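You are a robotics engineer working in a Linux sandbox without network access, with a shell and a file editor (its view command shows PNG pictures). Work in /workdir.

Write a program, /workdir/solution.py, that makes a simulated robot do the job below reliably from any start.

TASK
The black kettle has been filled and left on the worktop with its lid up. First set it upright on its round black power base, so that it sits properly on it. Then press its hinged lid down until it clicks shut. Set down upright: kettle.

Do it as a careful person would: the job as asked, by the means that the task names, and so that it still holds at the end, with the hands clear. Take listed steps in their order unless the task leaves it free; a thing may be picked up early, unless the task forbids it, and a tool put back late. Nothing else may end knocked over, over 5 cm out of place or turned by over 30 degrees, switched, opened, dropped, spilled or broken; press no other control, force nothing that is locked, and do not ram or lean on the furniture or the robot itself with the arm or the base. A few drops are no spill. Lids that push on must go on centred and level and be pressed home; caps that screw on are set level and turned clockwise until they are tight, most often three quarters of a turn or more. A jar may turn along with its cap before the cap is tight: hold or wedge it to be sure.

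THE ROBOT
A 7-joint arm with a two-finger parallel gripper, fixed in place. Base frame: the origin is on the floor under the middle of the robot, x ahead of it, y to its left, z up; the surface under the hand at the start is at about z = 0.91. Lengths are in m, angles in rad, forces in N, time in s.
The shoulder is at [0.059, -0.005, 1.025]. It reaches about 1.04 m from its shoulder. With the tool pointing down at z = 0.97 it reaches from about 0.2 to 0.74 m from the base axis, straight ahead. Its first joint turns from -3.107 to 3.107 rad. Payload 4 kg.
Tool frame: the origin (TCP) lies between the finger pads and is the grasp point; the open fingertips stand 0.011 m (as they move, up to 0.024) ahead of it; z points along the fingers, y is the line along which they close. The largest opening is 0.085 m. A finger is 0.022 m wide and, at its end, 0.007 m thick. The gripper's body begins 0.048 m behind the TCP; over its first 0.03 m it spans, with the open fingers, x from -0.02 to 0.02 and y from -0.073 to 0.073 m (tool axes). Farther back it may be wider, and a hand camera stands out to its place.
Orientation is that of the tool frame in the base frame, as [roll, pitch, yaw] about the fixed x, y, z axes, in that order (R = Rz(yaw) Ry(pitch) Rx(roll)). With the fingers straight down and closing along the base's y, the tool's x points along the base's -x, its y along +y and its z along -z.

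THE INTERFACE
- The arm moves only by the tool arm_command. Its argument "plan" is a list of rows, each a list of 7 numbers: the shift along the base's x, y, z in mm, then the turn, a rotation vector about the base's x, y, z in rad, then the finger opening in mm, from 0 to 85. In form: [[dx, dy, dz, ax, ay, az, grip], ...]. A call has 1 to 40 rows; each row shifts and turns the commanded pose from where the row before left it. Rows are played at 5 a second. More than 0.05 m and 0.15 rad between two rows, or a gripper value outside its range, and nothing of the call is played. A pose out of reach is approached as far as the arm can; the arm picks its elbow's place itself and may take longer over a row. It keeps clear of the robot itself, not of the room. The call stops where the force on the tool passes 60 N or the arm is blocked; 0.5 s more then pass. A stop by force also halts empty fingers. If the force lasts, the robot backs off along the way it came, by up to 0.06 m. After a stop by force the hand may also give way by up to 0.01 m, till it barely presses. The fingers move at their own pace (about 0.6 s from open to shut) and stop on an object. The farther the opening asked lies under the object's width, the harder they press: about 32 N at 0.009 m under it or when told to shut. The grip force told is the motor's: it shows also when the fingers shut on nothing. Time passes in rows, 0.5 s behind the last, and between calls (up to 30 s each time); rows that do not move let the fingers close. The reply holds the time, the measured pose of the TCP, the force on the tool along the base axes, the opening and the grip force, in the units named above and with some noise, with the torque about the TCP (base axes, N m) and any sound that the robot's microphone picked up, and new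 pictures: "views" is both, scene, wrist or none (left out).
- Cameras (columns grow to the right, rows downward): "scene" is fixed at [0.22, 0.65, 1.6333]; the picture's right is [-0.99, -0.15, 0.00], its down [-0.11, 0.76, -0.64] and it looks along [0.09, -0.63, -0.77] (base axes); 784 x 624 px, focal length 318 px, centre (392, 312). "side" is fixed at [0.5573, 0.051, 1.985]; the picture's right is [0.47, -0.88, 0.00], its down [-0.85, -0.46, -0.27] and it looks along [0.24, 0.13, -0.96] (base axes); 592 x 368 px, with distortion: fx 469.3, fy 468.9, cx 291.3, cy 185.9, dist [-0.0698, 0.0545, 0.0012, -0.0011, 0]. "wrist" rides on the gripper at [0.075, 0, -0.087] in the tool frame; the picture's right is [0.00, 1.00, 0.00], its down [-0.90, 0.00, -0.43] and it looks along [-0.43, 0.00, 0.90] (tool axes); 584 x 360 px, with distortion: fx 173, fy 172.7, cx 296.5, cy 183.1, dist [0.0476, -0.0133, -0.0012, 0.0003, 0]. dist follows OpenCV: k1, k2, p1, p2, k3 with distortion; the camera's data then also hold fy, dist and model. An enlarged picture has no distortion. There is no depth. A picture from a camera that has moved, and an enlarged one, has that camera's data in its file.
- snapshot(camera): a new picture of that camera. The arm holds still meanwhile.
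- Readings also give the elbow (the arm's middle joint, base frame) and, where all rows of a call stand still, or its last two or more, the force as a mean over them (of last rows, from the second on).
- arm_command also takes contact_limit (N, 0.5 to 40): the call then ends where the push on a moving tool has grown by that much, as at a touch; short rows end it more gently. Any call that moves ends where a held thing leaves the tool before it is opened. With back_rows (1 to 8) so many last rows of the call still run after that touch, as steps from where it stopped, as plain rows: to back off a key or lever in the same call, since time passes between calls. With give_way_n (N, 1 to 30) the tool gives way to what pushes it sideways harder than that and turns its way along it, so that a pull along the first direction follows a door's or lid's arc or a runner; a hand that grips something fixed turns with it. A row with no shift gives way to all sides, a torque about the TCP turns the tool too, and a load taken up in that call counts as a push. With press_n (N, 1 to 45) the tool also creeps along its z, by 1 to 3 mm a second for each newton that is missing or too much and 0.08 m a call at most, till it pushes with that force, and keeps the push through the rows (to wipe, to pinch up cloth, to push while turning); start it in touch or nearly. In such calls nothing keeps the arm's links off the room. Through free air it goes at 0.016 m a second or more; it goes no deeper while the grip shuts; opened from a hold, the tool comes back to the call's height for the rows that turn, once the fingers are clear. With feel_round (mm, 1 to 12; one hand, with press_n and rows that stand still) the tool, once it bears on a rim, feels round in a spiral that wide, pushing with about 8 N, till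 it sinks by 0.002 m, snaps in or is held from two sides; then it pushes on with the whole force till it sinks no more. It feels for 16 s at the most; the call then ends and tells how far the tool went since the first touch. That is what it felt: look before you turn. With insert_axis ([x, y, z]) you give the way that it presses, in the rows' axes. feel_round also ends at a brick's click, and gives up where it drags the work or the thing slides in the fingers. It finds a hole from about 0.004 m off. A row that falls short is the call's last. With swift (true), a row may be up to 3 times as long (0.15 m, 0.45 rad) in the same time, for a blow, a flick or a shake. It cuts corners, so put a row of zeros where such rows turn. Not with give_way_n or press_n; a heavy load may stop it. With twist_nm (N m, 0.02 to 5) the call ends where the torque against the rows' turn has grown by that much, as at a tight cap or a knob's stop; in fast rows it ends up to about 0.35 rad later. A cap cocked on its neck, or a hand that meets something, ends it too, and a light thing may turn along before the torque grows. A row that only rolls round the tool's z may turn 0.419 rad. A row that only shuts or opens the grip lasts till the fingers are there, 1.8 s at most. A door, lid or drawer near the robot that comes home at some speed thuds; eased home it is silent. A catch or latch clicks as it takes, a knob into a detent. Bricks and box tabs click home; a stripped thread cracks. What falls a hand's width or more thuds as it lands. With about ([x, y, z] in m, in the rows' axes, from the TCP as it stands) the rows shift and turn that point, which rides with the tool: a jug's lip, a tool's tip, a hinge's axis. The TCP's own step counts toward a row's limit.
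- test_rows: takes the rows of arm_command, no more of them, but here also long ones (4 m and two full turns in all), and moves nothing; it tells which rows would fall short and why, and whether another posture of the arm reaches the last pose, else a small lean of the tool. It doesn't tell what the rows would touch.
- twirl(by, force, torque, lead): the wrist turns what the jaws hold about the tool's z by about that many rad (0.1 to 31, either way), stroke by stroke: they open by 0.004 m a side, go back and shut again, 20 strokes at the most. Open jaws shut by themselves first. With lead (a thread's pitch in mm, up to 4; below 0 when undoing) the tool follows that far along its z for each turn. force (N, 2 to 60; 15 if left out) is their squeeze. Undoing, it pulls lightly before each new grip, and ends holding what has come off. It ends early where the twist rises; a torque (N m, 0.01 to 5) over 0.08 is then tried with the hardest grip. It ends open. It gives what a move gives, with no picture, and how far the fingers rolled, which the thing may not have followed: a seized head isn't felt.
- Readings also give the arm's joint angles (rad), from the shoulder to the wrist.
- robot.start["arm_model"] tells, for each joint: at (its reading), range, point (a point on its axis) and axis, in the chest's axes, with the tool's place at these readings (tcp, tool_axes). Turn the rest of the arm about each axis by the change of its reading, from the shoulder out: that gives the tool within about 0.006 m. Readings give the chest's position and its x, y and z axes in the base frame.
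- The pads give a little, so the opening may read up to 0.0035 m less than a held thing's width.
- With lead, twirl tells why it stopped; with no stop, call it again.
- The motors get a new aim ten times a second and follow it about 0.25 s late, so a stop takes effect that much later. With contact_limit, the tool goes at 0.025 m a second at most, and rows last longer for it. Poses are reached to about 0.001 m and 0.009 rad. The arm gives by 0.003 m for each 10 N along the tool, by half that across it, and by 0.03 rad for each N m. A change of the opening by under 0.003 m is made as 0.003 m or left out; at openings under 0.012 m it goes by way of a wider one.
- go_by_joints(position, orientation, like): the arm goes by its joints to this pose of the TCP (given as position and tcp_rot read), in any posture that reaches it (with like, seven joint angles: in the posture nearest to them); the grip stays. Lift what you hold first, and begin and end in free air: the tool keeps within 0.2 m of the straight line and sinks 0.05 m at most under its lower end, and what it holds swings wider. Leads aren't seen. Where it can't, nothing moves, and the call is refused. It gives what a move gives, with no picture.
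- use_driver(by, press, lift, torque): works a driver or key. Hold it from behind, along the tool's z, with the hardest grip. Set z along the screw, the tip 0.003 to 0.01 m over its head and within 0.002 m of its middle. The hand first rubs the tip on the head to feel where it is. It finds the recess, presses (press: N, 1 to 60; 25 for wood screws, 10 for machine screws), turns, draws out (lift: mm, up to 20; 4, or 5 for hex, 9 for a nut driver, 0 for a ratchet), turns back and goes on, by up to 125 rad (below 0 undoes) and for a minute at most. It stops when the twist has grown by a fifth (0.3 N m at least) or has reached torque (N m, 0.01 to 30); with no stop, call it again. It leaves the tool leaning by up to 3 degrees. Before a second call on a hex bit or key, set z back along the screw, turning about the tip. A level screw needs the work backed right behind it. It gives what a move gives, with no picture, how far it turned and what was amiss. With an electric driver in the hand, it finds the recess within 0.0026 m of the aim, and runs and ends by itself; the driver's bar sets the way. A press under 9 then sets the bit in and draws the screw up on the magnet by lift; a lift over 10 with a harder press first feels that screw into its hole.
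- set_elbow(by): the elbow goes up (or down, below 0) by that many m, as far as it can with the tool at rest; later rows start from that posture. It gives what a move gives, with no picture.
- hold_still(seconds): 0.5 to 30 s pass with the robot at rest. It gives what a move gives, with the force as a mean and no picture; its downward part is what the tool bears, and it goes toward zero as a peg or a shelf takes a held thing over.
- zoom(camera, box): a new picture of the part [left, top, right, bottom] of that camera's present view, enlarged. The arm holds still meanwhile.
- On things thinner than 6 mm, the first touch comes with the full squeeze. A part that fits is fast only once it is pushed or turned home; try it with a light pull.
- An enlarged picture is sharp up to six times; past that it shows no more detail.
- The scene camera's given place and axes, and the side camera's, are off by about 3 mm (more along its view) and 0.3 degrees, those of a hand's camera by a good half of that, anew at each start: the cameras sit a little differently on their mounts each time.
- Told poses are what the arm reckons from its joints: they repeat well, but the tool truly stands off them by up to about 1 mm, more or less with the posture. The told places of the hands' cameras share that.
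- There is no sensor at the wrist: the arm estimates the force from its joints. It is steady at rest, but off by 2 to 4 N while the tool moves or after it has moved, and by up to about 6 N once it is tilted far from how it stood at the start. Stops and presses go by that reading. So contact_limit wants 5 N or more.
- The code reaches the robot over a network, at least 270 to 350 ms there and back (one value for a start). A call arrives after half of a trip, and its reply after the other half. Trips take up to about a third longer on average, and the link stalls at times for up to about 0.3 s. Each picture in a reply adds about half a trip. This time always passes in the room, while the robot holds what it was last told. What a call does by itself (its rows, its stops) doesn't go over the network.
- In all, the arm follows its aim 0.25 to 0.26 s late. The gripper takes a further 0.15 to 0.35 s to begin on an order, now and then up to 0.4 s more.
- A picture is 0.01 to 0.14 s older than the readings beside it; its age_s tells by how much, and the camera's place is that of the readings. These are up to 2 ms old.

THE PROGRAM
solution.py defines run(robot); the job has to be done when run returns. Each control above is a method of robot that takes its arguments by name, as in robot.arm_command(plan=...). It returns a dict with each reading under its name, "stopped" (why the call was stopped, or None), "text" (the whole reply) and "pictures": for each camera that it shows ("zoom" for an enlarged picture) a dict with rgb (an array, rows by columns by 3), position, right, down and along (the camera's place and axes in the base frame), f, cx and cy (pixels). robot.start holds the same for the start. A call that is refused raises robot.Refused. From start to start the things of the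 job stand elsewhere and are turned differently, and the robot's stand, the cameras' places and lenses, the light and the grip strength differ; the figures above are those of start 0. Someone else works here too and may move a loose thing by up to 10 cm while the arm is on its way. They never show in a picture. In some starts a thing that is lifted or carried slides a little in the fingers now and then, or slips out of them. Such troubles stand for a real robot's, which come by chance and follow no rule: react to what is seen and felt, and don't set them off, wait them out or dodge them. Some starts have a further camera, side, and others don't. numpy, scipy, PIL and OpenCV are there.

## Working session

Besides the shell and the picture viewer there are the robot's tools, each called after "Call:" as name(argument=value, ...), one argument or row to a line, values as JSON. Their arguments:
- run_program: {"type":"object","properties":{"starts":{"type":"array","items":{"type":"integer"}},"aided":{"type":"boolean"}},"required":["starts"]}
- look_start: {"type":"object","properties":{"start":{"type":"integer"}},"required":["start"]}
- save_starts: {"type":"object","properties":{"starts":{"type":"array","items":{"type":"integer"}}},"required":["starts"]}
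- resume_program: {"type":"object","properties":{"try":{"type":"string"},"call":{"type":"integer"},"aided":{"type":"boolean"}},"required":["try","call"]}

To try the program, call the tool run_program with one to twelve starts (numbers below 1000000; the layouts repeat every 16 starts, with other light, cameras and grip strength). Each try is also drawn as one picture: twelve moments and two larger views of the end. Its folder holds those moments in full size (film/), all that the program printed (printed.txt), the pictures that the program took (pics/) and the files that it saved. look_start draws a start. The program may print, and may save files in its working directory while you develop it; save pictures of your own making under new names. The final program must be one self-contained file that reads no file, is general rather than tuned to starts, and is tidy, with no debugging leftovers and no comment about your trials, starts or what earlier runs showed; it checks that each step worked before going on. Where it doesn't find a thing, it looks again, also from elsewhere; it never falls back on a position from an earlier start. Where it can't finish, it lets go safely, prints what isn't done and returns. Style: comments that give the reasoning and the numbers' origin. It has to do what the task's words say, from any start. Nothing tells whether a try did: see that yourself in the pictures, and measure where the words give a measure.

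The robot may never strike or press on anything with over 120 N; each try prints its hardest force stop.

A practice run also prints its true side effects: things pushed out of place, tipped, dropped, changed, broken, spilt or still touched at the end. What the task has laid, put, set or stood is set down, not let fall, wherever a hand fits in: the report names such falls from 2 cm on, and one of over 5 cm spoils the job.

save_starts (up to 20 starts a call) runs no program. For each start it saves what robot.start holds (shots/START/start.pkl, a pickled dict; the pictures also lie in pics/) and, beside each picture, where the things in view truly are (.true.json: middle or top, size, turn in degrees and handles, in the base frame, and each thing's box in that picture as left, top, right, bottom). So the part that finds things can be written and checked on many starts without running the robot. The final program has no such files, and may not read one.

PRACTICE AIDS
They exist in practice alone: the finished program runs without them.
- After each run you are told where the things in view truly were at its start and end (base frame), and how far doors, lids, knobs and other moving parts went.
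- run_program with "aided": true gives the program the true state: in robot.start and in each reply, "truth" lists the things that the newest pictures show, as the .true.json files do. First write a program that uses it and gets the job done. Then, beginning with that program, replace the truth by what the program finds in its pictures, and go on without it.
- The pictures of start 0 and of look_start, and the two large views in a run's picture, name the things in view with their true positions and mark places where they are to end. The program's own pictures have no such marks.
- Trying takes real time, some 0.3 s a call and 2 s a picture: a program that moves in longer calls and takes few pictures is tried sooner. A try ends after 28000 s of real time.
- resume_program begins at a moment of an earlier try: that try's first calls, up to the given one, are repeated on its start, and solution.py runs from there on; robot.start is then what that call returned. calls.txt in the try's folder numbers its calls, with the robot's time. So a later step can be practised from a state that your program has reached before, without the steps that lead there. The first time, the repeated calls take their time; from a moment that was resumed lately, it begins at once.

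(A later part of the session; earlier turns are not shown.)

```bash
cd /workdir && wc -l src/*.py && cat dev/final.sh && cat src/f_job.py
```

```text
   80 src/a_geom.py
   83 src/b_shapes.py
  175 src/c_view.py
  132 src/d_find.py
  187 src/e_arm.py
  521 src/f_job.py
 1178 total
cd /workdir; cat src/[a-f]_*.py | grep -v '^ *self\.log(' > solution.py; python3 -c "import solution"; awk 'length>120{print "long: "FNR}' solution.py; python3 -m pyflakes solution.py 2>&1 | head; wc -l solution.py


# ----------------------------------------------------------------------------------------------------------------------
# The job. Grips are tool poses in the kettle's frame, and openings are in mm.
# ----------------------------------------------------------------------------------------------------------------------

# The filled kettle weighs 14.5 N and so twists its handle with 1.8 N m, too much for the pads' friction. The hand
# therefore comes from the side that has no switch and rolls until the bar lies slantwise between the pads, bearing
# on an upper edge of one and a lower edge of the other. Wedged so, the bar holds the jaws about 44 mm apart.
GRIP_POINT = np.array([0.1255, 0, 0.10])  # the middle of the handle's straight part
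BAR_LEAN = deg(1.4)  # by so much that part leans towards the body
LIFT = (GRIP_POINT + 0.003 * aim(deg(-90), deg(30))[:, 2], aim(deg(-90), deg(30), deg(-35)))
LIFT_ENTRY = (LIFT[0], aim(deg(-90), deg(30), deg(-15)))  # rolled less, the bar passes freely between the fingers
ENTRY_GAP, LOOSE_GAP, LIFT_GAP = 47, 49, 39  # no wider than needed, as the inner finger passes close to the body

# The shut fingertips (24 mm ahead of the TCP) have their lower edge (11 mm down) on the knob of the lid, which rests
# 3 mm ajar. The hand points only slightly down, as there is no room for it upright under the cupboards.
PRESS_AXES = aim(deg(-90), deg(25))
PRESS = (np.array([-0.013, -0.006, 0.228]) + PRESS_AXES @ (0.011, 0, -0.024), PRESS_AXES)

CARRY = RIM + 0.015  # the foot's height on the way: it clears the rim even after a slide, and cannot fall far
SWEEP = RIM + 0.004  # lower than a 6 mm cord on the rim, so that the foot pushes that cord off the seat
FAR = 0.86  # with the base farther out than this, the kettle takes about all the torque that the shoulder has


class Unfinished(Exception):
    """The job cannot go on; the text says why."""


def behind_lid(angle, off):
    """The shut fingertips this far behind the lid when it is open by this angle: 8 cm up it, and beside its knob."""
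    axes = aim(deg(-90), deg(20))
    return HINGE + turn([0, angle, 0]) @ (-0.08, 0.025, off) - 0.024 * axes[:, 2], axes


def upright(place, yaw, height):
    """A planned place of the kettle, with its foot this high above the worktop."""
    return Thing([], np.r_[place[:2], TOP + height], turn(yaw * UP))


def leg(start, end, step=0.02):
    """Upright places from one to another, at the latter's height. The handle never swings round the far side."""
    def from_outward(kettle):
        return (kettle.yaw - bearing(kettle.foot)) % (2 * np.pi)

    spin = from_outward(end) - from_outward(start) + bearing(end.foot) - bearing(start.foot)
    count = int(max(apart(start.foot, end.foot), 0.15 * abs(spin)) / step) + 1  # the hand is 0.15 off the axis
    return [upright(start.foot + s * (end.foot - start.foot), start.yaw + s * spin, end.foot[2] - TOP)
            for s in np.arange(1, count + 1) / count]


class Job:
    """What is known of the scene, and the steps of the job."""

    def __init__(self, robot):
        self.arm = Arm(robot)
        self.kettle = self.base = self.worktop = self.cord = self.kettle_views = None
        self.lid = LID_UP  # the lid's angle, as last seen
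        self.hold = None  # while the kettle is held: the tool's pose in its frame
        self.base_place = None  # where the base was when the route was planned
        self.base_gone = False  # whether it has left that place since
        self.proof = 25  # so many points of its outline (a quarter) must be in view to call it missing
        self.sweep_height = SWEEP
        self.on_base = False
        self.placings = self.presses = 0

    @property
    def sweeping(self):
        """Whether a cord is to be pushed off the seat. Pushing one that is caught would only drag and tip the base."""
        return self.cord is not None and self.cord.loose

    @property
    def cord_caught(self):
        return self.cord is not None and not self.cord.loose

    def work(self):
        """Looks and does the next open step, until the kettle is seen seated and its lid down after a click."""
        self.draw_in()
        for _ in range(12):  # a plain job takes three rounds; the rest are for turning the kettle and for mishaps
            self.look()
            self.on_base = self.seated()
            if not self.on_base and self.liftable(self.kettle):
                self.place()
            elif not self.on_base:
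                self.swivel()
            elif self.lid or not self.arm.clicked:
                self.shut_lid()
            else:
                return
        raise Unfinished('too many attempts')

    # Free moves

    def draw_in(self):
        """Brings the hand up into the free layer, near the robot, where there is no hood above it."""
        arm = self.arm
        inward = 0.33 * level(bearing(arm.tcp))
        if not arm.move((inward + arm.tcp[2] * UP, arm.axes), (inward + HIGH * UP, arm.axes)):
            self.rise()

    def overhead(self, tcp, axes):
        """The pose in the free layer that is most like this one: drawn in, turned outward or flatter as need be."""
        askew = wrap(bearing(axes[:, 2]) - bearing(tcp))
        across = unit(np.cross(axes[:, 2], UP))
        options = [(abs(radius - apart(tcp, 0)) + 0.15 * abs(share * askew) + 0.05 * flatter, radius, share, flatter)
                   for radius in np.arange(0.38, 0.621, 0.02) for share in (0, 0.15, 0.3, 0.5)
                   for flatter in deg([0, 10, 20, 30, 40])]
        for _, radius, share, flatter in sorted(options):
            pose = radius * level(bearing(tcp)) + HIGH * UP, turn(-share * askew * UP) @ turn(flatter * across) @ axes
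            if not self.arm.intrusion(*pose) and self.arm.reaches(pose):
                return pose
        raise Unfinished('the arm cannot get above the kettle')

    def rise(self):
        arm = self.arm
        if arm.tcp[2] < HIGH - 0.02 and not arm.move(self.overhead(arm.tcp, arm.axes)):
            raise Unfinished('the way up is blocked')

    def withdraw(self):
        """Leaves the handle backwards and a little upwards, which keeps the hand off the pans."""
        self.arm.move(backed((self.arm.tcp + 0.035 * UP, self.arm.axes)), speed=0.06)
        self.rise()

    def overlook(self, target, aside=0.0):
        """Points the wrist camera at the target from about 0.3 m short of it, swung aside about the robot's axis."""
        self.rise()
        poses = []
        for farther in (0, 0.06):  # the arm may find no way to a pose close to itself
            distance = np.clip(apart(target, 0) - 0.3, 0.42, 0.62) + farther
            tcp = distance * level(bearing(target) + aside) + HIGH * UP
            sight = target - tcp - 0.1 * UP  # the camera is 0.1 above and 0.05 behind the TCP
            # It looks 25 degrees below the fingers; taking off only 15 leaves the target just above them.
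            pitch = np.clip(np.arctan2(-sight[2], apart(sight, 0) + 0.05) - deg(15), deg(25), deg(50))
            poses.append((tcp, aim(bearing(sight), pitch)))
        if not (any(self.arm.swing(*pose) for pose in poses) or self.arm.move(poses[0])):
            raise Unfinished('the arm cannot get to where it would look from')

    # Looking

    def look(self):
        """Finds kettle and base where they were last seen, or else anywhere in reach."""
        if not (self.kettle and self.find_kettle() and self.find_base()):
            self.survey()
            if not (self.find_kettle() and self.find_base()):
                raise Unfinished('the kettle or its base cannot be made out')

    def survey(self):
        """Looks round, in one direction after another, until both show roughly."""
        grid = plane(np.array([0.3, 0, TOP]), 0.9)
        views = []
        for direction in deg([-10, -55, 35, -100, 80]):
            self.overlook(0.75 * level(direction) + TOP * UP)
            views = views[:-1] + self.arm.views()  # all wrist views so far, and the newest of the scene
            known = self.base if self.base and self.base.support > FOUND else None
            self.kettle = search_kettle(views, grid, self.lid, known)
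            self.base = search_base(views, grid, self.kettle)
            self.log('survey')
            if min(self.kettle.support, self.base.support) > (FOUND + CHANCE) / 2:  # a closer look follows
                return
        raise Unfinished('the kettle or its base is nowhere in sight')

    def find_kettle(self):
        """Looks closely at the kettle and its lid, from up to three sides."""
        middle = self.kettle.foot + 0.13 * UP
        grid = plane(np.r_[middle[:2], TOP], 0.15)  # someone may have moved it by 0.1
        for aside in (0, 0.35, -0.35):
            self.overlook(middle, aside)
            views = self.arm.views(middle, 0.3)
            up, down = (search_kettle(views, grid, lid, self.base, self.kettle) for lid in (LID_UP, 0.0))
            self.log('find', up.support, up.top_support, down.support)
            # A raised lid may show faintly against the tiles, so the fit of the whole has a say as well.
            is_up = up.top_support + 2 * (up.support - down.support) > 0.12
            kettle, lid = (up, LID_UP) if is_up else (down, 0.0)
            if kettle.support > FOUND:
                self.kettle, self.lid, self.kettle_views = kettle, lid, views
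                self.arm.clicked &= not is_up  # whatever clicked, it wasn't the lid's catch
                self.log('kettle')
                return True
        return False

    def find_base(self):
        """Looks closely at the base and what is round it, from up to three sides."""
        arm = self.arm
        # Under the kettle it shows as a narrow ring; the hand then stands aside, not to hide it from the scene camera.
        for aside in (0.3, 0, -0.3) if apart(self.kettle.foot, self.base.foot) < OVERLAP else (0, -0.3, 0.3):
            self.overlook(self.base.foot, aside)
            kettle, wide = self.kettle, arm.views()
            base, cord = search_base(wide, plane(self.base.foot, 0.15), kettle), self.cord
            if apart(kettle.foot, base.foot) < OVERLAP:
                # Fitted together, the two share the cameras' errors, and the one's offset from the other is exact.
                views = arm.views((kettle.foot + base.foot) / 2 + 0.12 * UP, 0.24) + self.kettle_views
                pairs = [(kettle.copy(), guess) for guess in (base, self.base.copy())]
                for pair in pairs:
                    fit(pair, [RAISED, LYING], views, reaches=NARROW)
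                kettle, base = max(pairs, key=lambda pair: pair[0].support + pair[1].support)
            else:
                views = arm.views(base.foot, 0.14)
                fit([base], [LYING], views, [kettle])
                cord = cord_on_seat(views[0], base, kettle) if views else None
            if base.support > FOUND:
                self.kettle, self.base, self.cord = kettle, base, cord
                self.worktop = Worktop(wide + wide[:1], base, kettle)  # the wrist view is nearer, and votes twice
                self.log('base')
                return True
            self.log('no base', base.support)
        return False

    def seated(self):
        """Whether the kettle sits in the seat. With an edge on the 6 mm rim or on the cord, it leans by 2.2 degrees
        or more; with the lid down, its outline tells the lean less well. If the cord is caught, or it leans even after
        a second placing, what lies under it cannot be cleared, and the middle of the seat is the best there is."""
        lean = 6 if self.cord_caught or self.placings > 1 else 1.5 if self.lid else 2.8
        return apart(self.kettle.foot, self.base.foot) < IN_SEAT and self.kettle.tilt < deg(lean)

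    # Getting to the kettle

    def liftable(self, kettle):
        """Whether the arm can reach the lifting grip on a kettle that stands so, and leave it again."""
        grasp = kettle.pose(LIFT)
        return self.arm.reaches(grasp, backed(grasp))

    def get_ready(self, pose, opening, elbow_out=0.0):
        """Comes down just short of a pose at the kettle, and makes sure from there that the kettle hasn't moved."""
        arm, kettle = self.arm, self.kettle
        ready = backed(kettle.pose(pose))
        self.rise()
        above = self.overhead(*ready)
        if not (arm.swing(*above, elbow_out) or arm.swing(*above) or arm.move(above) and arm.at(*above)):
            raise Unfinished('the arm cannot get above the kettle')
        if not arm.move(ready, grip=opening, contact_limit=15):  # moving and tilting put the reading off by 4 + 6 N
            return False
        seen = kettle.copy()
        skews = refit(seen, arm.views(kettle.foot + 0.13 * UP, 0.2), self.base)
        if seen.support < FOUND or apart(seen.foot, kettle.foot) > 0.015:  # more than the earlier look can be off
            self.log('moved', seen.support, (seen.foot - kettle.foot) * 1000)
            return False
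        kettle.foot, kettle.axes, kettle.support = seen.foot, seen.axes, seen.support
        # From so near, the wrist camera places the kettle to a millimetre or two, and that aligns the scene camera.
        arm.scene_skew, arm.scene_error = arm.scene_skew + skews[-1], 0.002
        self.log('ready')
        return True

    def approach(self, grasp, opening, elbow_out=0.0):
        """Slides the open fingers round the handle. Where they touch something, they come back."""
        arm, kettle = self.arm, self.kettle
        if not self.get_ready(grasp, opening, elbow_out):
            return False
        # 8 N is twice the reading's error in motion, and about what it takes to slide the kettle.
        if arm.move(backed(kettle.pose(grasp), 0.05), rest=0) and arm.move(kettle.pose(grasp), contact_limit=8):
            return True
        arm.move(backed(kettle.pose(grasp)))
        return False

    # Turning the kettle on the worktop, where its handle points so that the lifting grip is out of reach

    def plan_swivel(self):
        """A plain grip on the bar, and the places through which it can drag the kettle round, as far as needed or
        as one grip reaches."""
        kettle = self.kettle
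        pivot = kettle.foot - 0.02 * level(kettle.yaw)  # dragged by its handle, it turns about a point past its axis

        def swung(angle):
            return upright(pivot + 0.02 * level(kettle.yaw + angle), kettle.yaw + angle, kettle.foot[2] - TOP)

        angles = np.arange(0, 2 * np.pi, deg(5)) - (kettle.yaw - bearing(kettle.foot)) % (2 * np.pi)
        margin = ndimage.distance_transform_edt([self.liftable(swung(angle)) for angle in angles])
< truncated lines 276-279 >
...for angle in np.linspace(0, goal, int(abs(goal) / deg(8)) + 2)]
        plans = []
        for side, pitch in product(deg(np.arange(-90, 101, 10)), deg([25, 40, 50])):
            axes = turn([0, -BAR_LEAN, 0]) @ aim(np.pi + side, pitch)
            grasp = GRIP_POINT - 0.006 * axes[:, 2], axes
            poses = self.arm.in_reach(place.pose(grasp) for place in way)
            if len(poses) > 1:
                # Turn far, with fingers that point away from the robot and keep clear of the kettle's body.
                short = abs(goal) * (len(way) - len(poses)) / (len(way) - 1)
                askew = max(abs(wrap(bearing(axes[:, 2]) - bearing(kettle.foot))) for _, axes in poses)
                cost = 3 * short + askew + 2 * max(0, abs(side) - deg(70)) + abs(pitch - deg(40))
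                plans.append((cost, grasp, way[1:len(poses)]))
        if not plans:
            raise Unfinished('the handle points where the arm cannot reach it')
        return min(plans, key=lambda plan: plan[0])[1:]

    def swivel(self):
        """Pinches the bar, which a gap of its own width confirms, and drags the kettle round by it."""
        arm, kettle = self.arm, self.kettle
        grasp, way = self.plan_swivel()
        self.log('swivel', np.degrees(wrap(way[-1].yaw - kettle.yaw)))
        planned = kettle.foot
        if not self.approach(grasp, 42):  # 10 mm to spare on either side of the 22 mm bar
            return
        arm.set_grip(15)
        if abs(arm.gap - 2 * BAR) < 0.005:
            poses = [place.pose(grasp) for place in way]
            arm.move(*[(tcp + kettle.foot - planned, axes) for tcp, axes in poses], speed=0.1)
            kettle.foot, kettle.axes = way[-1].foot, way[-1].axes  # where the next look begins
        self.log('swivelled')
        arm.set_grip(42)
        self.withdraw()

    # Setting the kettle on its base

    def plan_route(self):
        """The stops on the way: a gate clear of the base, a point 6 cm short of its middle, and its middle.

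        A cord across the seat runs from front to back, so the foot then comes in low from one side and pushes it
        off. It hooks towards the back first, to clear the cord's far part. On the last stretch it turns by 25
        degrees, which rolls slack towards the cord's fixed end; a taut cord would drag the light base round."""
        base, arm, outward = self.base, self.arm, bearing(self.base.foot)
        height, twist = (self.sweep_height, deg(25)) if self.sweeping else (CARRY, 0.0)
        plans = []
        for yaw in outward + deg(np.arange(80, 151, 5)):  # the handle on the left, so the hand points outward
            goal = upright(base.foot, yaw, height)
            if not (self.liftable(goal) and arm.reaches(goal.pose(behind_lid(LID_UP, 0.045)), goal.pose(PRESS))):
                continue
            for entry, bend in product(deg(np.arange(90, 221, 10)), deg([0, -25, 25, -50, 50])):
                side = np.sign(wrap(entry + bend))
                if twist and max(side * angle % (2 * np.pi) for angle in (entry, entry + bend)) > deg(152):
                    continue  # from the front, the foot would meet the cord end on
                via = upright(base.foot + 0.06 * level(outward + entry + bend), yaw + side * twist, height)
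                gate = upright(via.foot + 0.15 * level(outward + entry), via.yaw, CARRY)
                if not arm.reaches(via.pose(LIFT), gate.pose(LIFT)):
                    continue
                # Other things being equal: a straight way in, with the handle in the middle of its range.
                cost = 1e-3 * (yaw + side * twist / 2 - outward - deg(115)) ** 2 + 1e-4 * bend ** 2
                stops = [gate, via, goal]
                cost += self.crowding(stops)
                if twist:
                    hook = outward + side * deg(57 if apart(base.foot, 0) < FAR else 90)  # not outward if far
                    stops.insert(2, upright(base.foot + 0.024 * level(hook), via.yaw, height))
                plans.append((cost, stops))
        if not plans:
            raise Unfinished('the base stands out of reach')
        return min(plans, key=lambda plan: plan[0])[1]

    def crowding(self, stops):
        """The cost of a route for passing within 4 cm of other things, and for not keeping to one side of a cord."""
        way = [place for start, end in zip([self.kettle, *stops], stops) for place in leg(start, end, 0.04)]
        extent = np.vstack([ring(FOOT, 0, 16), 0.125 * level(deg(-60)),  # the foot and the switch,
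                            [(0.137, 0, 0), (0.16, -0.02, 0), (0.18, 0.06, 0), (0.16, 0.12, 0)]])  # handle and hand
        room = self.worktop.clearance(np.array([place.foot + extent @ place.axes.T for place in way]))
        cost = 0.1 * (np.clip(0.04 - room, 0, 0.08) ** 2).sum()
        if self.sweeping:
            aside = np.array([place.foot - self.cord.point for place in way[-6:-2]]) @ self.cord.across
            cost += 2 * min((np.maximum(0.055 - sign * aside, 0) ** 2).mean() for sign in (-1, 1))
        return cost

    @property
    def holding(self):
        """Whether the bar is wedged: otherwise the jaws reach the opening asked, and press on nothing."""
        return self.hold is not None and self.arm.reading['grip_force'] > 6 and self.arm.gap > LIFT_GAP / 1000

    def follow(self):
        """Moves the kettle's known place along with the hand."""
        self.kettle.axes = self.arm.axes @ self.hold[1].T
        self.kettle.foot = self.arm.tcp - self.kettle.axes @ self.hold[0]

    def check_hold(self):
        """Sees how the kettle hangs in the fingers now and where the base is. False if it is unsafe to go on."""
        kettle, base, arm = self.kettle, self.base, self.arm
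        self.follow()
        if not self.holding:
            self.log('lost')
            return False
        views = arm.view('scene', (kettle.foot + base.foot) / 2 + 0.12 * UP, 0.2 + apart(kettle.foot, base.foot) / 3)
        # The bar stays between the pads. Two guesses: the kettle hangs as it did, or has slid down and swung.
        pinch = arm.tcp + arm.axes @ LIFT[1].T @ (GRIP_POINT - LIFT[0])
        pivot = np.array([GRIP_POINT[0], 0, self.hold[0][2]])
        swings = [turn(angle * UP) @ kettle.axes for angle in deg([0, *range(-30, 31, 2)])]
        as_before, *swung = (Thing(kettle.parts, pinch - axes @ pivot, axes) for axes in swings)
        slipped = best_match(views, swung, box([0], [0], np.arange(-0.03, 0.007, 0.003)), 0.003)
        as_before.pivot = slipped.pivot = pivot
        seen = best_fit([as_before, slipped], HELD, views, reaches=NARROW[1:])
        if seen.support > FOUND:
            kettle.foot, kettle.axes = seen.foot, seen.axes
            self.hold = (arm.tcp - kettle.foot) @ kettle.axes, kettle.axes.T @ arm.axes
        nudged = best_fit([base.copy()], NUDGED, views, [kettle])
        if nudged.support > FOUND:
            base.foot = nudged.foot
        # The base is missing if its outline should show and doesn't, but not once the kettle is half over it and
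        # shades it. It may be pushed by 5 cm at most.
        unseen = seen.support > FOUND and nudged.support < CHANCE and nudged.seen > self.proof
        self.base_gone = unseen and apart(kettle.foot, base.foot) > FOOT or apart(base.foot, self.base_place) > 0.035
        self.log('hold', seen=seen, nudged=nudged)
        # After 3 cm of sliding the pads near the bend of the handle; swung far, the body nears the hand.
        firm = self.hold[0][2] - LIFT[0][2] < 0.03 and np.linalg.norm(turn_between(LIFT[1], self.hold[1])) < deg(35)
        return seen.support > CHANCE and firm and not self.base_gone

    def carry(self, goal, hop):
        """Carries the kettle to the goal, upright, with a check after each hop of so many 2 cm steps."""
        arm, kettle, height = self.arm, self.kettle, goal.foot[2] - TOP
        way = leg(kettle, goal)
        for part in np.array_split(way, -(-len(way) // hop)):
            # A slide is made good on the move; a large one, or one that would take the foot against the rim, first.
            grazing = (abs(apart(kettle.foot, self.base.foot) - OVERLAP) < 0.03
                       and kettle.foot[2] - FOOT * kettle.tilt < TOP + RIM)
            if grazing or goal.foot[2] - kettle.foot[2] > 0.008 or kettle.tilt > deg(4):
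                arm.move(upright(kettle.foot, kettle.yaw, height).pose(self.hold), speed=0.03, rest=3)
                if not self.check_hold():
                    return False
            places = upright(kettle.foot, kettle.yaw, height), *part
            arm.move(*[place.pose(self.hold) for place in places], speed=0.04, rest=3)  # slowly, for the water
            if not self.check_hold():
                return False
        return True

    def with_base(self, stop):
        """A stop of the route, shifted as far as the base has been since the route was planned."""
        return upright(stop.foot + self.base.foot - self.base_place, stop.yaw, stop.foot[2] - TOP)

    def bring_over_seat(self, stops):
        """Carries the kettle from the gate to just above the middle of the seat."""
        kettle, base = self.kettle, self.base
        hop, near = (1, 0.006) if self.sweeping else (2, 0.003)  # a cord pushes back, and can drag the base
        if not all(self.carry(self.with_base(stop), hop) for stop in stops):
            return False
        for _ in range(2):
            centred = apart(kettle.foot, base.foot) <= near and kettle.tilt <= deg(1)
            if not (centred or self.carry(upright(base.foot, kettle.yaw, SWEEP), 2)):
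                return False
        return True

    def place(self):
        """Lifts the kettle and sets it on the base or, if anything is amiss, down where it stands safely."""
        arm, kettle, base = self.arm, self.kettle, self.base
        if self.base_gone and apart(base.foot, self.base_place) > 0.02:
            self.sweep_height += 0.004  # the foot may have pushed it there
        elif self.base_gone:
            self.proof += 20  # it was there all the time, and the same shadow would hide it again
        gate, *inward = self.plan_route()
        self.log('route', *[np.r_[(k.foot - base.foot)[:2] * 1000, np.degrees(k.yaw)].astype(int) for k in (gate, *inward[:-1])], self.sweeping, self.cord_caught)
        self.base_place, self.base_gone = base.foot, False
        misplaced = apart(kettle.foot, base.foot) < OVERLAP  # then it is first taken off, to get a view of the seat
        elbow_out = deg(55) if apart(base.foot, 0) > FAR else 0.0  # that shares the load among the shoulder's joints
        if not self.approach(LIFT_ENTRY, ENTRY_GAP, elbow_out):
            return
        start = upright(kettle.foot, kettle.yaw, CARRY)
        arm.move(kettle.pose(LIFT), grip=LOOSE_GAP, rest=3, speed=0.1)
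        arm.set_grip(LIFT_GAP)
        self.hold = LIFT
        arm.shift(start.foot - kettle.foot, speed=0.02, rest=3)
        if self.check_hold() and self.carry(gate, 3) and not misplaced and self.bring_over_seat(inward):
            self.placings += 1
        elif self.holding:
            # Half over the base it would tip off the rim. If the base has gone, only the place it came from is sure.
            away = apart(kettle.foot, base.foot)
            stops = [self.with_base(gate)] if away < OVERLAP and (away > 0.05 or self.base_gone) else []
            for stop in stops + ([start] if self.base_gone and not misplaced else []):
                arm.move(*[place.pose(self.hold) for place in leg(kettle, stop)], speed=0.04)
                self.follow()
        self.put_down()

    def put_down(self):
        """Lowers the kettle until most of its weight is off the hand, frees the bar and leaves."""
        arm = self.arm
        if self.holding:
            arm.shift(-0.06 * UP, speed=0.01, contact_limit=9)
        self.follow()
        self.log('down')
        self.hold = None
        arm.set_grip(min(85, max(LOOSE_GAP, 1000 * arm.gap + 4)))  # changes under 3 mm may be left out
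        unrolled = arm.tcp, arm.axes @ LIFT[1].T @ LIFT_ENTRY[1]
        if not arm.move(unrolled, speed=0.1, grip=ENTRY_GAP):  # it stops once if it feels the bar leave the pads
            arm.move(unrolled, speed=0.1)
        self.withdraw()

    # Shutting the lid

    def shut_lid(self):
        """Tips the lid over if it is up, and presses its knob straight down until it clicks."""
        arm, kettle = self.arm, self.kettle
        if self.presses == 3:
            raise Unfinished('the lid does not click shut')
        start = behind_lid(LID_UP, 0.045) if self.lid else (PRESS[0] + 0.05 * UP, PRESS[1])
        if not self.get_ready(start, 0):
            return
        self.presses += 1
        knob, axes = kettle.pose(PRESS)
        arm.move(kettle.pose(start), speed=0.1)
        if self.lid:  # the fingers follow its arc; below about 70 degrees it sinks by its own weight, onto its catch
            arc = [kettle.pose(behind_lid(angle, 0.022)) for angle in deg([82, 70, 60, 50, 40, 30])]
            arm.move(*arc, speed=0.03, contact_limit=10)
        self.log('pushed')
        arm.move((knob + 0.015 * UP, axes), speed=0.05, rest=3)
        arm.shift(-0.03 * UP, speed=0.01, contact_limit=6)
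        for push in (10, 15, 21, 28, 36, 45):  # a catch takes up to 40 N
            if arm.clicked or arm.tcp[2] < knob[2] - 0.03:  # lower than that, the fingers have missed the lid
                break
            arm.move(rest=10, press_n=push, insert_axis=[0, 0, -1])
            self.log('press', push, (arm.tcp[2] - knob[2]) * 1000, arm.reading['force'], arm.clicked)
        for _ in range(6):  # the arm's aim lies up to 5 cm under the knob by now, so go by the measured height
            if arm.tcp[2] < knob[2] + 0.02:
                arm.shift(0.02 * UP, speed=0.05)
        arm.move(backed((arm.tcp, arm.axes), 0.2))

    def let_go(self):
        """Sets down what is held and takes the hand away, as far as that is possible."""
        with suppress(Unfinished, self.arm.robot.Refused):
            if self.hold is not None:
                self.put_down()
            elif self.arm.tcp[2] < HIGH - 0.02:
                self.withdraw()


def run(robot):
    job = Job(robot)
    try:
        job.work()
    except (Unfinished, robot.Refused) as why:
        job.let_go()
        undone = 'pressing the lid shut' if job.on_base else 'setting the kettle on its base and pressing its lid shut'
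        print(f'Not done: {undone} ({why}).')
        return
    if job.kettle.tilt < deg(2.8) and not job.cord_caught:
        print('Done: the kettle sits on its base, and its lid has clicked shut.')
    else:
        cause = '' if job.cord is None else '; the cord could not be cleared off the seat'
        print('Not quite done: the kettle is in the middle of its base and its lid has clicked shut, but it leans by '
              f'{np.degrees(job.kettle.tilt):.0f} degrees{cause}.')
```

```bash
cd /workdir && ls runs/ | tail -12 && wc runs/057_start125/log.txt && cut -c1-220 runs/057_start125/log.txt | head -150
```

```text
053_start221
053_start222
053_start223
053_start224
054_start221
054_start224
055_start221
056_start224
057_start112
057_start125
057_start221
057_start224
   74  2326 11428 runs/057_start125/log.txt
   swing [-1.7 -0.1 -1.5  1.1 -0.1  2.1 -3. ] [-0.3 -0.4 -0.   1.8 -0.1  0.9  0.1] far top 1.43 low 1.21
 13.0 survey    K [709  91 910] y158 ln[ 0. -0.] s0.37 B s0.43 k-b[-183  313    0] | eK[0 2 0] ey0.3 eB[ 5 -1] T k-b[-178  309    0] ln[0.  0.2] by52 lid82 | F[-2  0  1] g85.3/0
   swing [-0.3 -0.4 -0.   1.8 -0.1  0.9  0.1] [ 0.2 -0.5 -0.   2.   0.1  0.7 -0.1] far top 1.43 low 1.26
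 17.7 find      0.51 0.46 0.42
 17.7 kettle    K [710  88 910] y157 ln[-0. -0.] s0.51 B s0.43 k-b[-182  310    0] | eK[1 0 0] ey0.2 eB[ 5 -1] T k-b[-178  309    0] ln[0.  0.2] by52 lid82 | F[-1  0  1] g85.3/0
   swing [ 0.2 -0.5 -0.   2.   0.1  0.7 -0.1] [-0.3  0.   0.   1.5 -0.1  0.8  0.1] far top 1.48 low 1.26
 22.8 base      K [710  88 910] y157 ln[-0. -0.] s0.51 B s0.60 k-b[-177  306    0] | eK[1 0 0] ey0.2 eB[0 2] T k-b[-178  309    0] ln[0.  0.2] by52 lid82 | F[-2  0  1] g85.3/0
 22.8 route     [-123.0, 169.0, 116.0] [-35.0, 48.0, 116.0] [5.0, 23.0, 116.0] 1.0 0.0
   swing [-0.3  0.   0.   1.5 -0.1  0.8  0.1] [-0.5 -0.1 -0.9  1.5 -0.8  1.2  0.4] far top 1.47 low 1.24
   swing [-0.5 -0.1 -0.9  1.5 -0.8  1.2  0.4] [-0.9  0.2 -1.   1.4 -0.5  1.   0.9] far top 1.46 low 1.24
   swing [-0.9  0.2 -1.   1.4 -0.5  1.   0.9] [-1.2  0.7 -1.5  1.2 -0.2  1.2  1.4] far top 1.45 low 1.24
 48.0 ready     K [709  86 910] y157 ln[-0. -0.] s0.56 B s0.60 k-b[-178  305    0] | eK[ 0 -2  0] ey-0.1 eB[0 2] T k-b[-178  309    0] ln[0.  0.2] by52 lid82 | F[-1 -3  0] g47.3/0 q[-1.2  1.  -1.3  1.8 -0.1  0.7  1.7]
 62.4 hold      K [712  93 931] y163 ln[-0.  -2.4] s0.56 B s0.55 k-b[-176  314   21] | eK[ 3  0 -3] ey0.3 eB[1 0] T k-b[-178  314   24] ln[ 0.2 -2.7] by52 lid82 n76 | F[ -2   1 -13] g46.0/25 q[-1.   1.  -1.4  1.7  0.   0
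 65.9 hold      K [710  85 949] y161 ln[ 0.4 -1.8] s0.61 B s0.59 k-b[-178  306   39] | eK[ 3  0 -2] ey0.6 eB[1 0] T k-b[-180  307   41] ln[ 0.2 -1.7] by52 lid82 n73 | F[  0  -2 -14] g46.0/24 q[-1.   1.  -1.4  1.7 -0.   0
 70.6 hold      K [728  41 945] y146 ln[-1.8 -0.1] s0.16 B s0.54 k-b[-161  263   35] | eK[  5 -16  22] ey-15.2 eB[2 0] T k-b[-165  279   12] ln[-6.  -7.8] by52 lid82 n33 | F[ -2   1 -12] g46.7/18 q[-1.   0.9 -1.4  1.8 -0
   STOP stopped in row 8: the force on the tool changed by as much as was asked; the commanded pos
 73.8 down      K [732  39 941] y146 ln[1.  0.3] s0.16 B s0.54 k-b[-156  260   31] | eK[ -5 -22  19] ey-20.9 eB[2 0] T k-b[-149  282   12] ln[-0.8 -9.1] by52 lid82 | F[ -2  -2 -10] g42.8/16
   STOP stopped in row 5: the held thing left the tool; the commanded pose is now the measured one
   swing [-1.4  0.6 -1.6  1.4 -0.3  0.9  1.3] [-0.7  0.1 -0.9  1.6 -0.8  0.3  0.2] far top 1.44 low 1.24
   swing [-0.7  0.1 -0.9  1.6 -0.8  0.3  0.2] [ 0.1 -0.5  0.   2.   0.   0.6 -0. ] far top 1.44 low 1.24
 93.1 find      0.53 0.4 0.45
 93.1 kettle    K [738  68 910] y159 ln[-0. -0.] s0.53 B s0.54 k-b[-150  289    0] | eK[1 0 0] ey0.2 eB[2 0] T k-b[-150  289    0] ln[-0.  0.] by52 lid82 | F[-2  0  0] g47.5/0
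   swing [ 0.1 -0.5  0.   2.   0.   0.6 -0. ] [-0.2  0.   0.1  1.5 -0.1  0.8  0.1] far top 1.48 low 1.26
 98.1 base      K [738  68 910] y159 ln[-0. -0.] s0.53 B s0.59 k-b[-149  288    0] | eK[1 0 0] ey0.2 eB[0 1] T k-b[-150  289    0] ln[-0.  0.] by52 lid82 | F[-2  1  1] g47.5/0
 98.1 route     [-129.0, 160.0, 126.0] [-21.0, 55.0, 126.0] [5.0, 23.0, 126.0] 1.0 0.0
   swing [-0.2  0.   0.1  1.5 -0.1  0.8  0.1] [ 0.  -0.  -0.2  1.6 -0.6  0.8  0.4] far top 1.47 low 1.24
   swing [ 0.  -0.  -0.2  1.6 -0.6  0.8  0.4] [-0.7  0.4 -0.8  1.2 -0.6  1.1  0.7] far top 1.45 low 1.22
   swing [-0.7  0.4 -0.8  1.2 -0.6  1.1  0.7] [-0.9  0.4 -1.1  1.2 -0.5  1.5  1.1] far top 1.47 low 1.24
   swing [-0.9  0.4 -1.1  1.2 -0.5  1.5  1.1] [-1.1  0.8 -1.4  1.2 -0.4  1.2  1.5] far top 1.47 low 1.25
123.3 ready     K [738  67 910] y158 ln[-0. -0.] s0.54 B s0.59 k-b[-149  287    0] | eK[ 1 -2  0] ey0.0 eB[0 1] T k-b[-150  289    0] ln[-0.  0.] by52 lid82 | F[-2 -2  2] g47.5/0 q[-1.1  1.  -1.2  1.6 -0.2  0.8  1.8]
137.9 hold      K [740  65 950] y158 ln[ 1.1 -0.1] s0.50 B s0.62 k-b[-148  286   40] | eK[-3 -3 -4] ey-1.0 eB[1 0] T k-b[-144  289   44] ln[2.7 0.2] by52 lid82 n61 | F[ -2   0 -11] g44.0/24 q[-0.9  1.  -1.3  1.6 -0.1  0.
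142.0 hold      K [750  11 950] y145 ln[ 1.5 -0.2] s0.68 B s0.59 k-b[-139  233   40] | eK[ 0 -3 -1] ey-0.3 eB[ 2 -1] T k-b[-137  235   41] ln[1.3 0.2] by52 lid82 n29 | F[ -2   0 -14] g44.0/23 q[-1.   0.9 -1.3  1.7 -0.2  
145.6 hold      K [753 -25 951] y135 ln[ 0.7 -0.3] s0.70 B s0.51 k-b[-135  197   41] | eK[ 2 -1  1] ey0.8 eB[ 2 -1] T k-b[-136  197   40] ln[ 0.1 -0.1] by52 lid82 n21 | F[  0   2 -13] g44.0/23 q[-1.   0.8 -1.2  1.7 -0.2 
149.0 hold      K [757 -59 948] y126 ln[ 0.  -0.1] s0.66 B s0.46 k-b[-132  164   38] | eK[ 0 -2  1] ey0.7 eB[ 2 -2] T k-b[-130  164   37] ln[-0.5  0.7] by52 lid82 n28 | F[ -2  -1 -10] g44.0/23 q[-1.   0.8 -1.2  1.8 -0.3 
152.2 hold      K [770 -73 937] y126 ln[-0.  -0.1] s0.66 B s0.43 k-b[-118  150   27] | eK[ 1 -2  1] ey0.9 eB[ 2 -2] T k-b[-118  150   26] ln[-0.7  0.5] by52 lid82 n28 | F[  0   0 -13] g44.0/23 q[-1.   0.8 -1.2  1.7 -0.2 
155.0 hold      K [782 -87 937] y125 ln[-0.2 -0.4] s0.67 B s0.39 k-b[-106  135   27] | eK[ 0 -3  1] ey0.4 eB[ 1 -2] T k-b[-106  137   25] ln[-1.   0.2] by52 lid82 n25 | F[ -2   1 -13] g44.0/23 q[-1.   0.9 -1.1  1.7 -0.2 
157.9 hold      K [ 799 -100  937] y126 ln[ 0.2 -0. ] s0.66 B s0.43 k-b[-90 122  27] | eK[ 1 -3  1] ey0.7 eB[ 1 -1] T k-b[-90 124  26] ln[-0.7  0.4] by52 lid82 n20 | F[ -1   2 -12] g44.0/23 q[-1.   0.9 -1.1  1.6 -0.2  0.
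160.9 hold      K [ 812 -114  937] y126 ln[ 0.1 -0.2] s0.68 B s0.48 k-b[-76 108  27] | eK[ 1 -2  1] ey0.8 eB[ 1 -1] T k-b[-76 109  26] ln[-0.5  0.4] by52 lid82 n16 | F[ -1  -1 -13] g44.0/23 q[-1.   0.9 -1.1  1.5 -0.2  0.
164.0 hold      K [ 827 -126  935] y127 ln[-0.2  0.2] s0.73 B s0.36 k-b[-64  96  25] | eK[ 3 -2  0] ey1.2 eB[ 4 -1] T k-b[-63  97  24] ln[-1.1  0.5] by52 lid82 n11 | F[ -1  -1 -10] g44.0/23 q[-0.9  0.9 -1.1  1.5 -0.2  0.
167.8 hold      K [ 844 -137  938] y128 ln[-0.1  1. ] s0.74 B s0.00 k-b[-46  84  28] | eK[ 2 -1  0] ey1.5 eB[ 4 -1] T k-b[-45  85  28] ln[-0.8  1.4] by52 lid82 n0 | F[ -2   0 -11] g44.0/23 q[-0.9  0.9 -1.1  1.4 -0.2  0.5
170.8 hold      K [ 856 -152  937] y127 ln[0.4 0.8] s0.73 B s0.00 k-b[-35  70  27] | eK[ 2 -2  1] ey1.1 eB[ 4 -1] T k-b[-33  71  27] ln[-0.3  1.2] by52 lid82 n0 | F[ -1   0 -12] g44.0/22 q[-0.9  0.9 -1.   1.4 -0.2  0.5  
174.4 hold      K [ 866 -168  937] y126 ln[-0.3 -0.3] s0.69 B s0.00 k-b[-25  53  27] | eK[ 2 -2  0] ey1.0 eB[ 4 -1] T k-b[-23  55  26] ln[-1.1  0. ] by52 lid82 n0 | F[ -2   1 -12] g44.0/23 q[-0.9  0.9 -1.   1.3 -0.2  0.5
177.0 hold      K [ 873 -179  936] y125 ln[-0.3 -0.2] s0.66 B s0.42 k-b[-17  43  26] | eK[ 3 -3  1] ey1.2 eB[ 3 -1] T k-b[-17  45  25] ln[-1.4 -0.1] by52 lid82 n14 | F[ -1   1 -14] g44.0/22 q[-0.8  1.  -1.   1.2 -0.2  0.
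179.7 hold      K [ 892 -185  938] y129 ln[0.6 0.7] s0.59 B s0.60 k-b[ 3 38 28] | eK[ 2 -1  1] ey1.3 eB[ 2 -2] T k-b[ 3 37 28] ln[-0.3  0.9] by52 lid82 n35 | F[ -1   2 -13] g44.0/23 q[-0.8  1.  -1.   1.2 -0.2  0.6  1.7]
182.3 hold      K [ 898 -197  937] y127 ln[-0.   0.3] s0.58 B s0.65 k-b[ 9 26 27] | eK[ 1 -2  0] ey1.1 eB[ 2 -2] T k-b[10 26 27] ln[-0.5  0.7] by52 lid82 n44 | F[ -2   2 -13] g44.0/23 q[-0.8  1.  -0.9  1.1 -0.2  0.6  1.7
185.4 hold      K [ 898 -202  937] y121 ln[-0.   0.8] s0.59 B s0.61 k-b[10 21 27] | eK[-2 -3  0] ey-0.8 eB[ 2 -2] T k-b[13 22 27] ln[-0.5  1.4] by52 lid82 n46 | F[  0   0 -11] g44.0/23 q[-0.8  0.9 -0.9  1.2 -0.2  0.5  1.
188.4 hold      K [ 902 -205  935] y117 ln[-0.3  1.5] s0.58 B s0.61 k-b[13 18 25] | eK[-3 -3 -1] ey-0.8 eB[ 2 -2] T k-b[18 19 26] ln[-0.6  2.2] by52 lid82 n48 | F[  0   3 -13] g44.5/18 q[-0.7  0.9 -0.8  1.2 -0.2  0.3  1.
191.8 hold      K [ 903 -211  937] y112 ln[0.1 1.8] s0.55 B s0.59 k-b[14 12 27] | eK[-4 -2 -2] ey-1.1 eB[ 1 -2] T k-b[20 12 28] ln[0.4 2.8] by52 lid82 n49 | F[  1   2 -14] g44.0/21 q[-0.6  0.8 -0.6  1.3 -0.2  0.2  1.3]
195.3 hold      K [ 908 -216  927] y110 ln[-0.4  0.3] s0.49 B s0.63 k-b[19  8 17] | eK[-4  1 -4] ey-0.2 eB[ 2 -2] T k-b[25  5 22] ln[0.8 1.8] by53 lid82 n48 | F[ -1   4 -12] g44.0/18 q[-0.3  0.7 -0.2  1.3 -0.3  0.2  1. ]
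197.7 hold      K [ 906 -217  930] y109 ln[-0.3 -0.2] s0.49 B s0.61 k-b[18  8 20] | eK[-3  0 -3] ey-0.8 eB[ 2 -2] T k-b[22  5 23] ln[0.3 0.1] by53 lid82 n50 | F[ -1   1 -12] g44.0/18 q[-0.3  0.7 -0.2  1.3 -0.3  0.2  1. ]
201.2 hold      K [ 889 -226  954] y109 ln[1.  0.8] s0.19 B s0.57 k-b[ 1  7 44] | eK[ 4 -6 14] ey-9.1 eB[2 0] T k-b[-2 13 30] ln[ -3.6 -10.5] by61 lid82 n57 | F[-2  0 -8] g42.8/18 q[-0.3  0.7 -0.2  1.3 -0.3  0.2  1. ]
   STOP stopped in row 13: the force on the tool changed by as much as was asked; the commanded po
205.2 down      K [ 892 -230  949] y109 ln[3.6 2.5] s0.19 B s0.57 k-b[ 3  3 39] | eK[ 3 -5 11] ey-9.1 eB[1 0] T k-b[ 1  7 27] ln[ 0.2 -9.2] by62 lid82 | F[ -2   0 -10] g42.0/17
   swing [-0.6 -0.  -0.3  1.6 -0.4  0.6  0.7] [-0.4 -0.1 -0.1  1.7 -0.2  0.4  0.2] far top 1.45 low 1.25
219.0 find      0.49 0.69 0.37
219.0 kettle    K [ 884 -225  927] y111 ln[-0.  -0.4] s0.49 B s0.57 k-b[-5  8 17] | eK[-4  0  1] ey-1.2 eB[ 1 -1] T k-b[-1  6 16] ln[-0.2  0.2] by62 lid82 | F[-1 -2  1] g46.7/0
   swing [-0.4 -0.1 -0.1  1.7 -0.2  0.4  0.2] [-0.  -0.1 -0.6  1.8  0.5  0.5 -0.6] far top 1.42 low 1.24
   swing [-0.  -0.1 -0.6  1.8  0.5  0.5 -0.6] [ 0.5  0.3 -0.   1.3  1.   1.4 -1.4] far top 1.46 low 1.24
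228.6 base      K [ 883 -227  925] y111 ln[ 0.2 -0.7] s0.50 B s0.54 k-b[-5  6 15] | eK[-4 -1 -1] ey-1.7 eB[ 1 -1] T k-b[-1  6 16] ln[-0.2  0.2] by62 lid82 | F[1 0 0] g46.7/0
   swing [ 0.5  0.3 -0.   1.3  1.   1.4 -1.4] [ 0.1  0.7  0.7  1.1  0.6 -0.3 -0.3] far top 1.46 low 1.24
   swing [ 0.1  0.7  0.7  1.1  0.6 -0.3 -0.3] [-0.3  0.5  0.1  1.1 -0.8  0.3  0.8] far top 1.41 low 1.24
   swing [-0.3  0.5  0.1  1.1 -0.8  0.3  0.8] [-0.8  0.1 -0.   1.6 -1.3  1.1  1.6] far top 1.41 low 1.24
251.8 ready     K [ 886 -226  926] y112 ln[ 0.1 -0.3] s0.54 B s0.54 k-b[-3  7 16] | eK[-1 -1  0] ey-0.8 eB[ 1 -1] T k-b[-1  6 16] ln[-0.2  0.2] by62 lid82 | F[-1 -2  1] g0.0/22 q[-0.7  0.4 -0.   1.4 -1.3  0.9  1.6]
260.0 pushed    K [ 886 -226  926] y112 ln[ 0.1 -0.3] s0.54 B s0.54 k-b[-3  7 16] | eK[-1 -1  0] ey-0.8 eB[ 1 -1] T k-b[-1  6 16] ln[-0.2  0.2] by62 lid3 | F[-1 -2  0] g0.0/22 q[-0.6  0.8 -0.   0.8 -1.2  1.   1.4]
   STOP stopped in row 12: the force on the tool changed by as much as was asked; the commanded po
    heard: click 268.6
268.6 press     10.0 -1.31 [1.7, -3.2, 8.7] 1.0
   swing [-1.   0.3  0.   1.3 -1.1  1.4  1.5] [-0.7  0.1  0.1  1.5 -0.6  0.9  0.8] far top 1.46 low 1.24
   swing [-0.7  0.1  0.1  1.5 -0.6  0.9  0.8] [-0.3 -0.1 -0.   1.7 -0.1  0.4  0.1] far top 1.46 low 1.25
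282.9 find      0.35 0.02 0.51
282.9 kettle    K [ 886 -227  926] y111 ln[ 0.4 -0.5] s0.51 B s0.54 k-b[-2  7 16] | eK[-1 -1  0] ey-1.6 eB[ 1 -1] T k-b[-1  6 16] ln[-0.2  0.2] by62 lid-0 | F[ 0 -2  2] g0.0/22
   swing [-0.3 -0.1 -0.   1.7 -0.1  0.4  0.1] [ 0.1  0.6  1.   1.3  0.7 -0.  -0.5] far top 1.44 low 1.24
   swing [ 0.1  0.6  1.   1.3  0.7 -0.  -0.5] [ 0.5  0.3  0.   1.3  1.   1.3 -1.4] far top 1.46 low 1.23
293.8 base      K [ 887 -227  924] y111 ln[ 0.1 -0.8] s0.49 B s0.55 k-b[-2  6 14] | eK[ 0 -2 -2] ey-1.2 eB[ 2 -2] T k-b[-1  6 16] ln[-0.2  0.2] by62 lid-0 | F[0 2 1] g0.0/22
```

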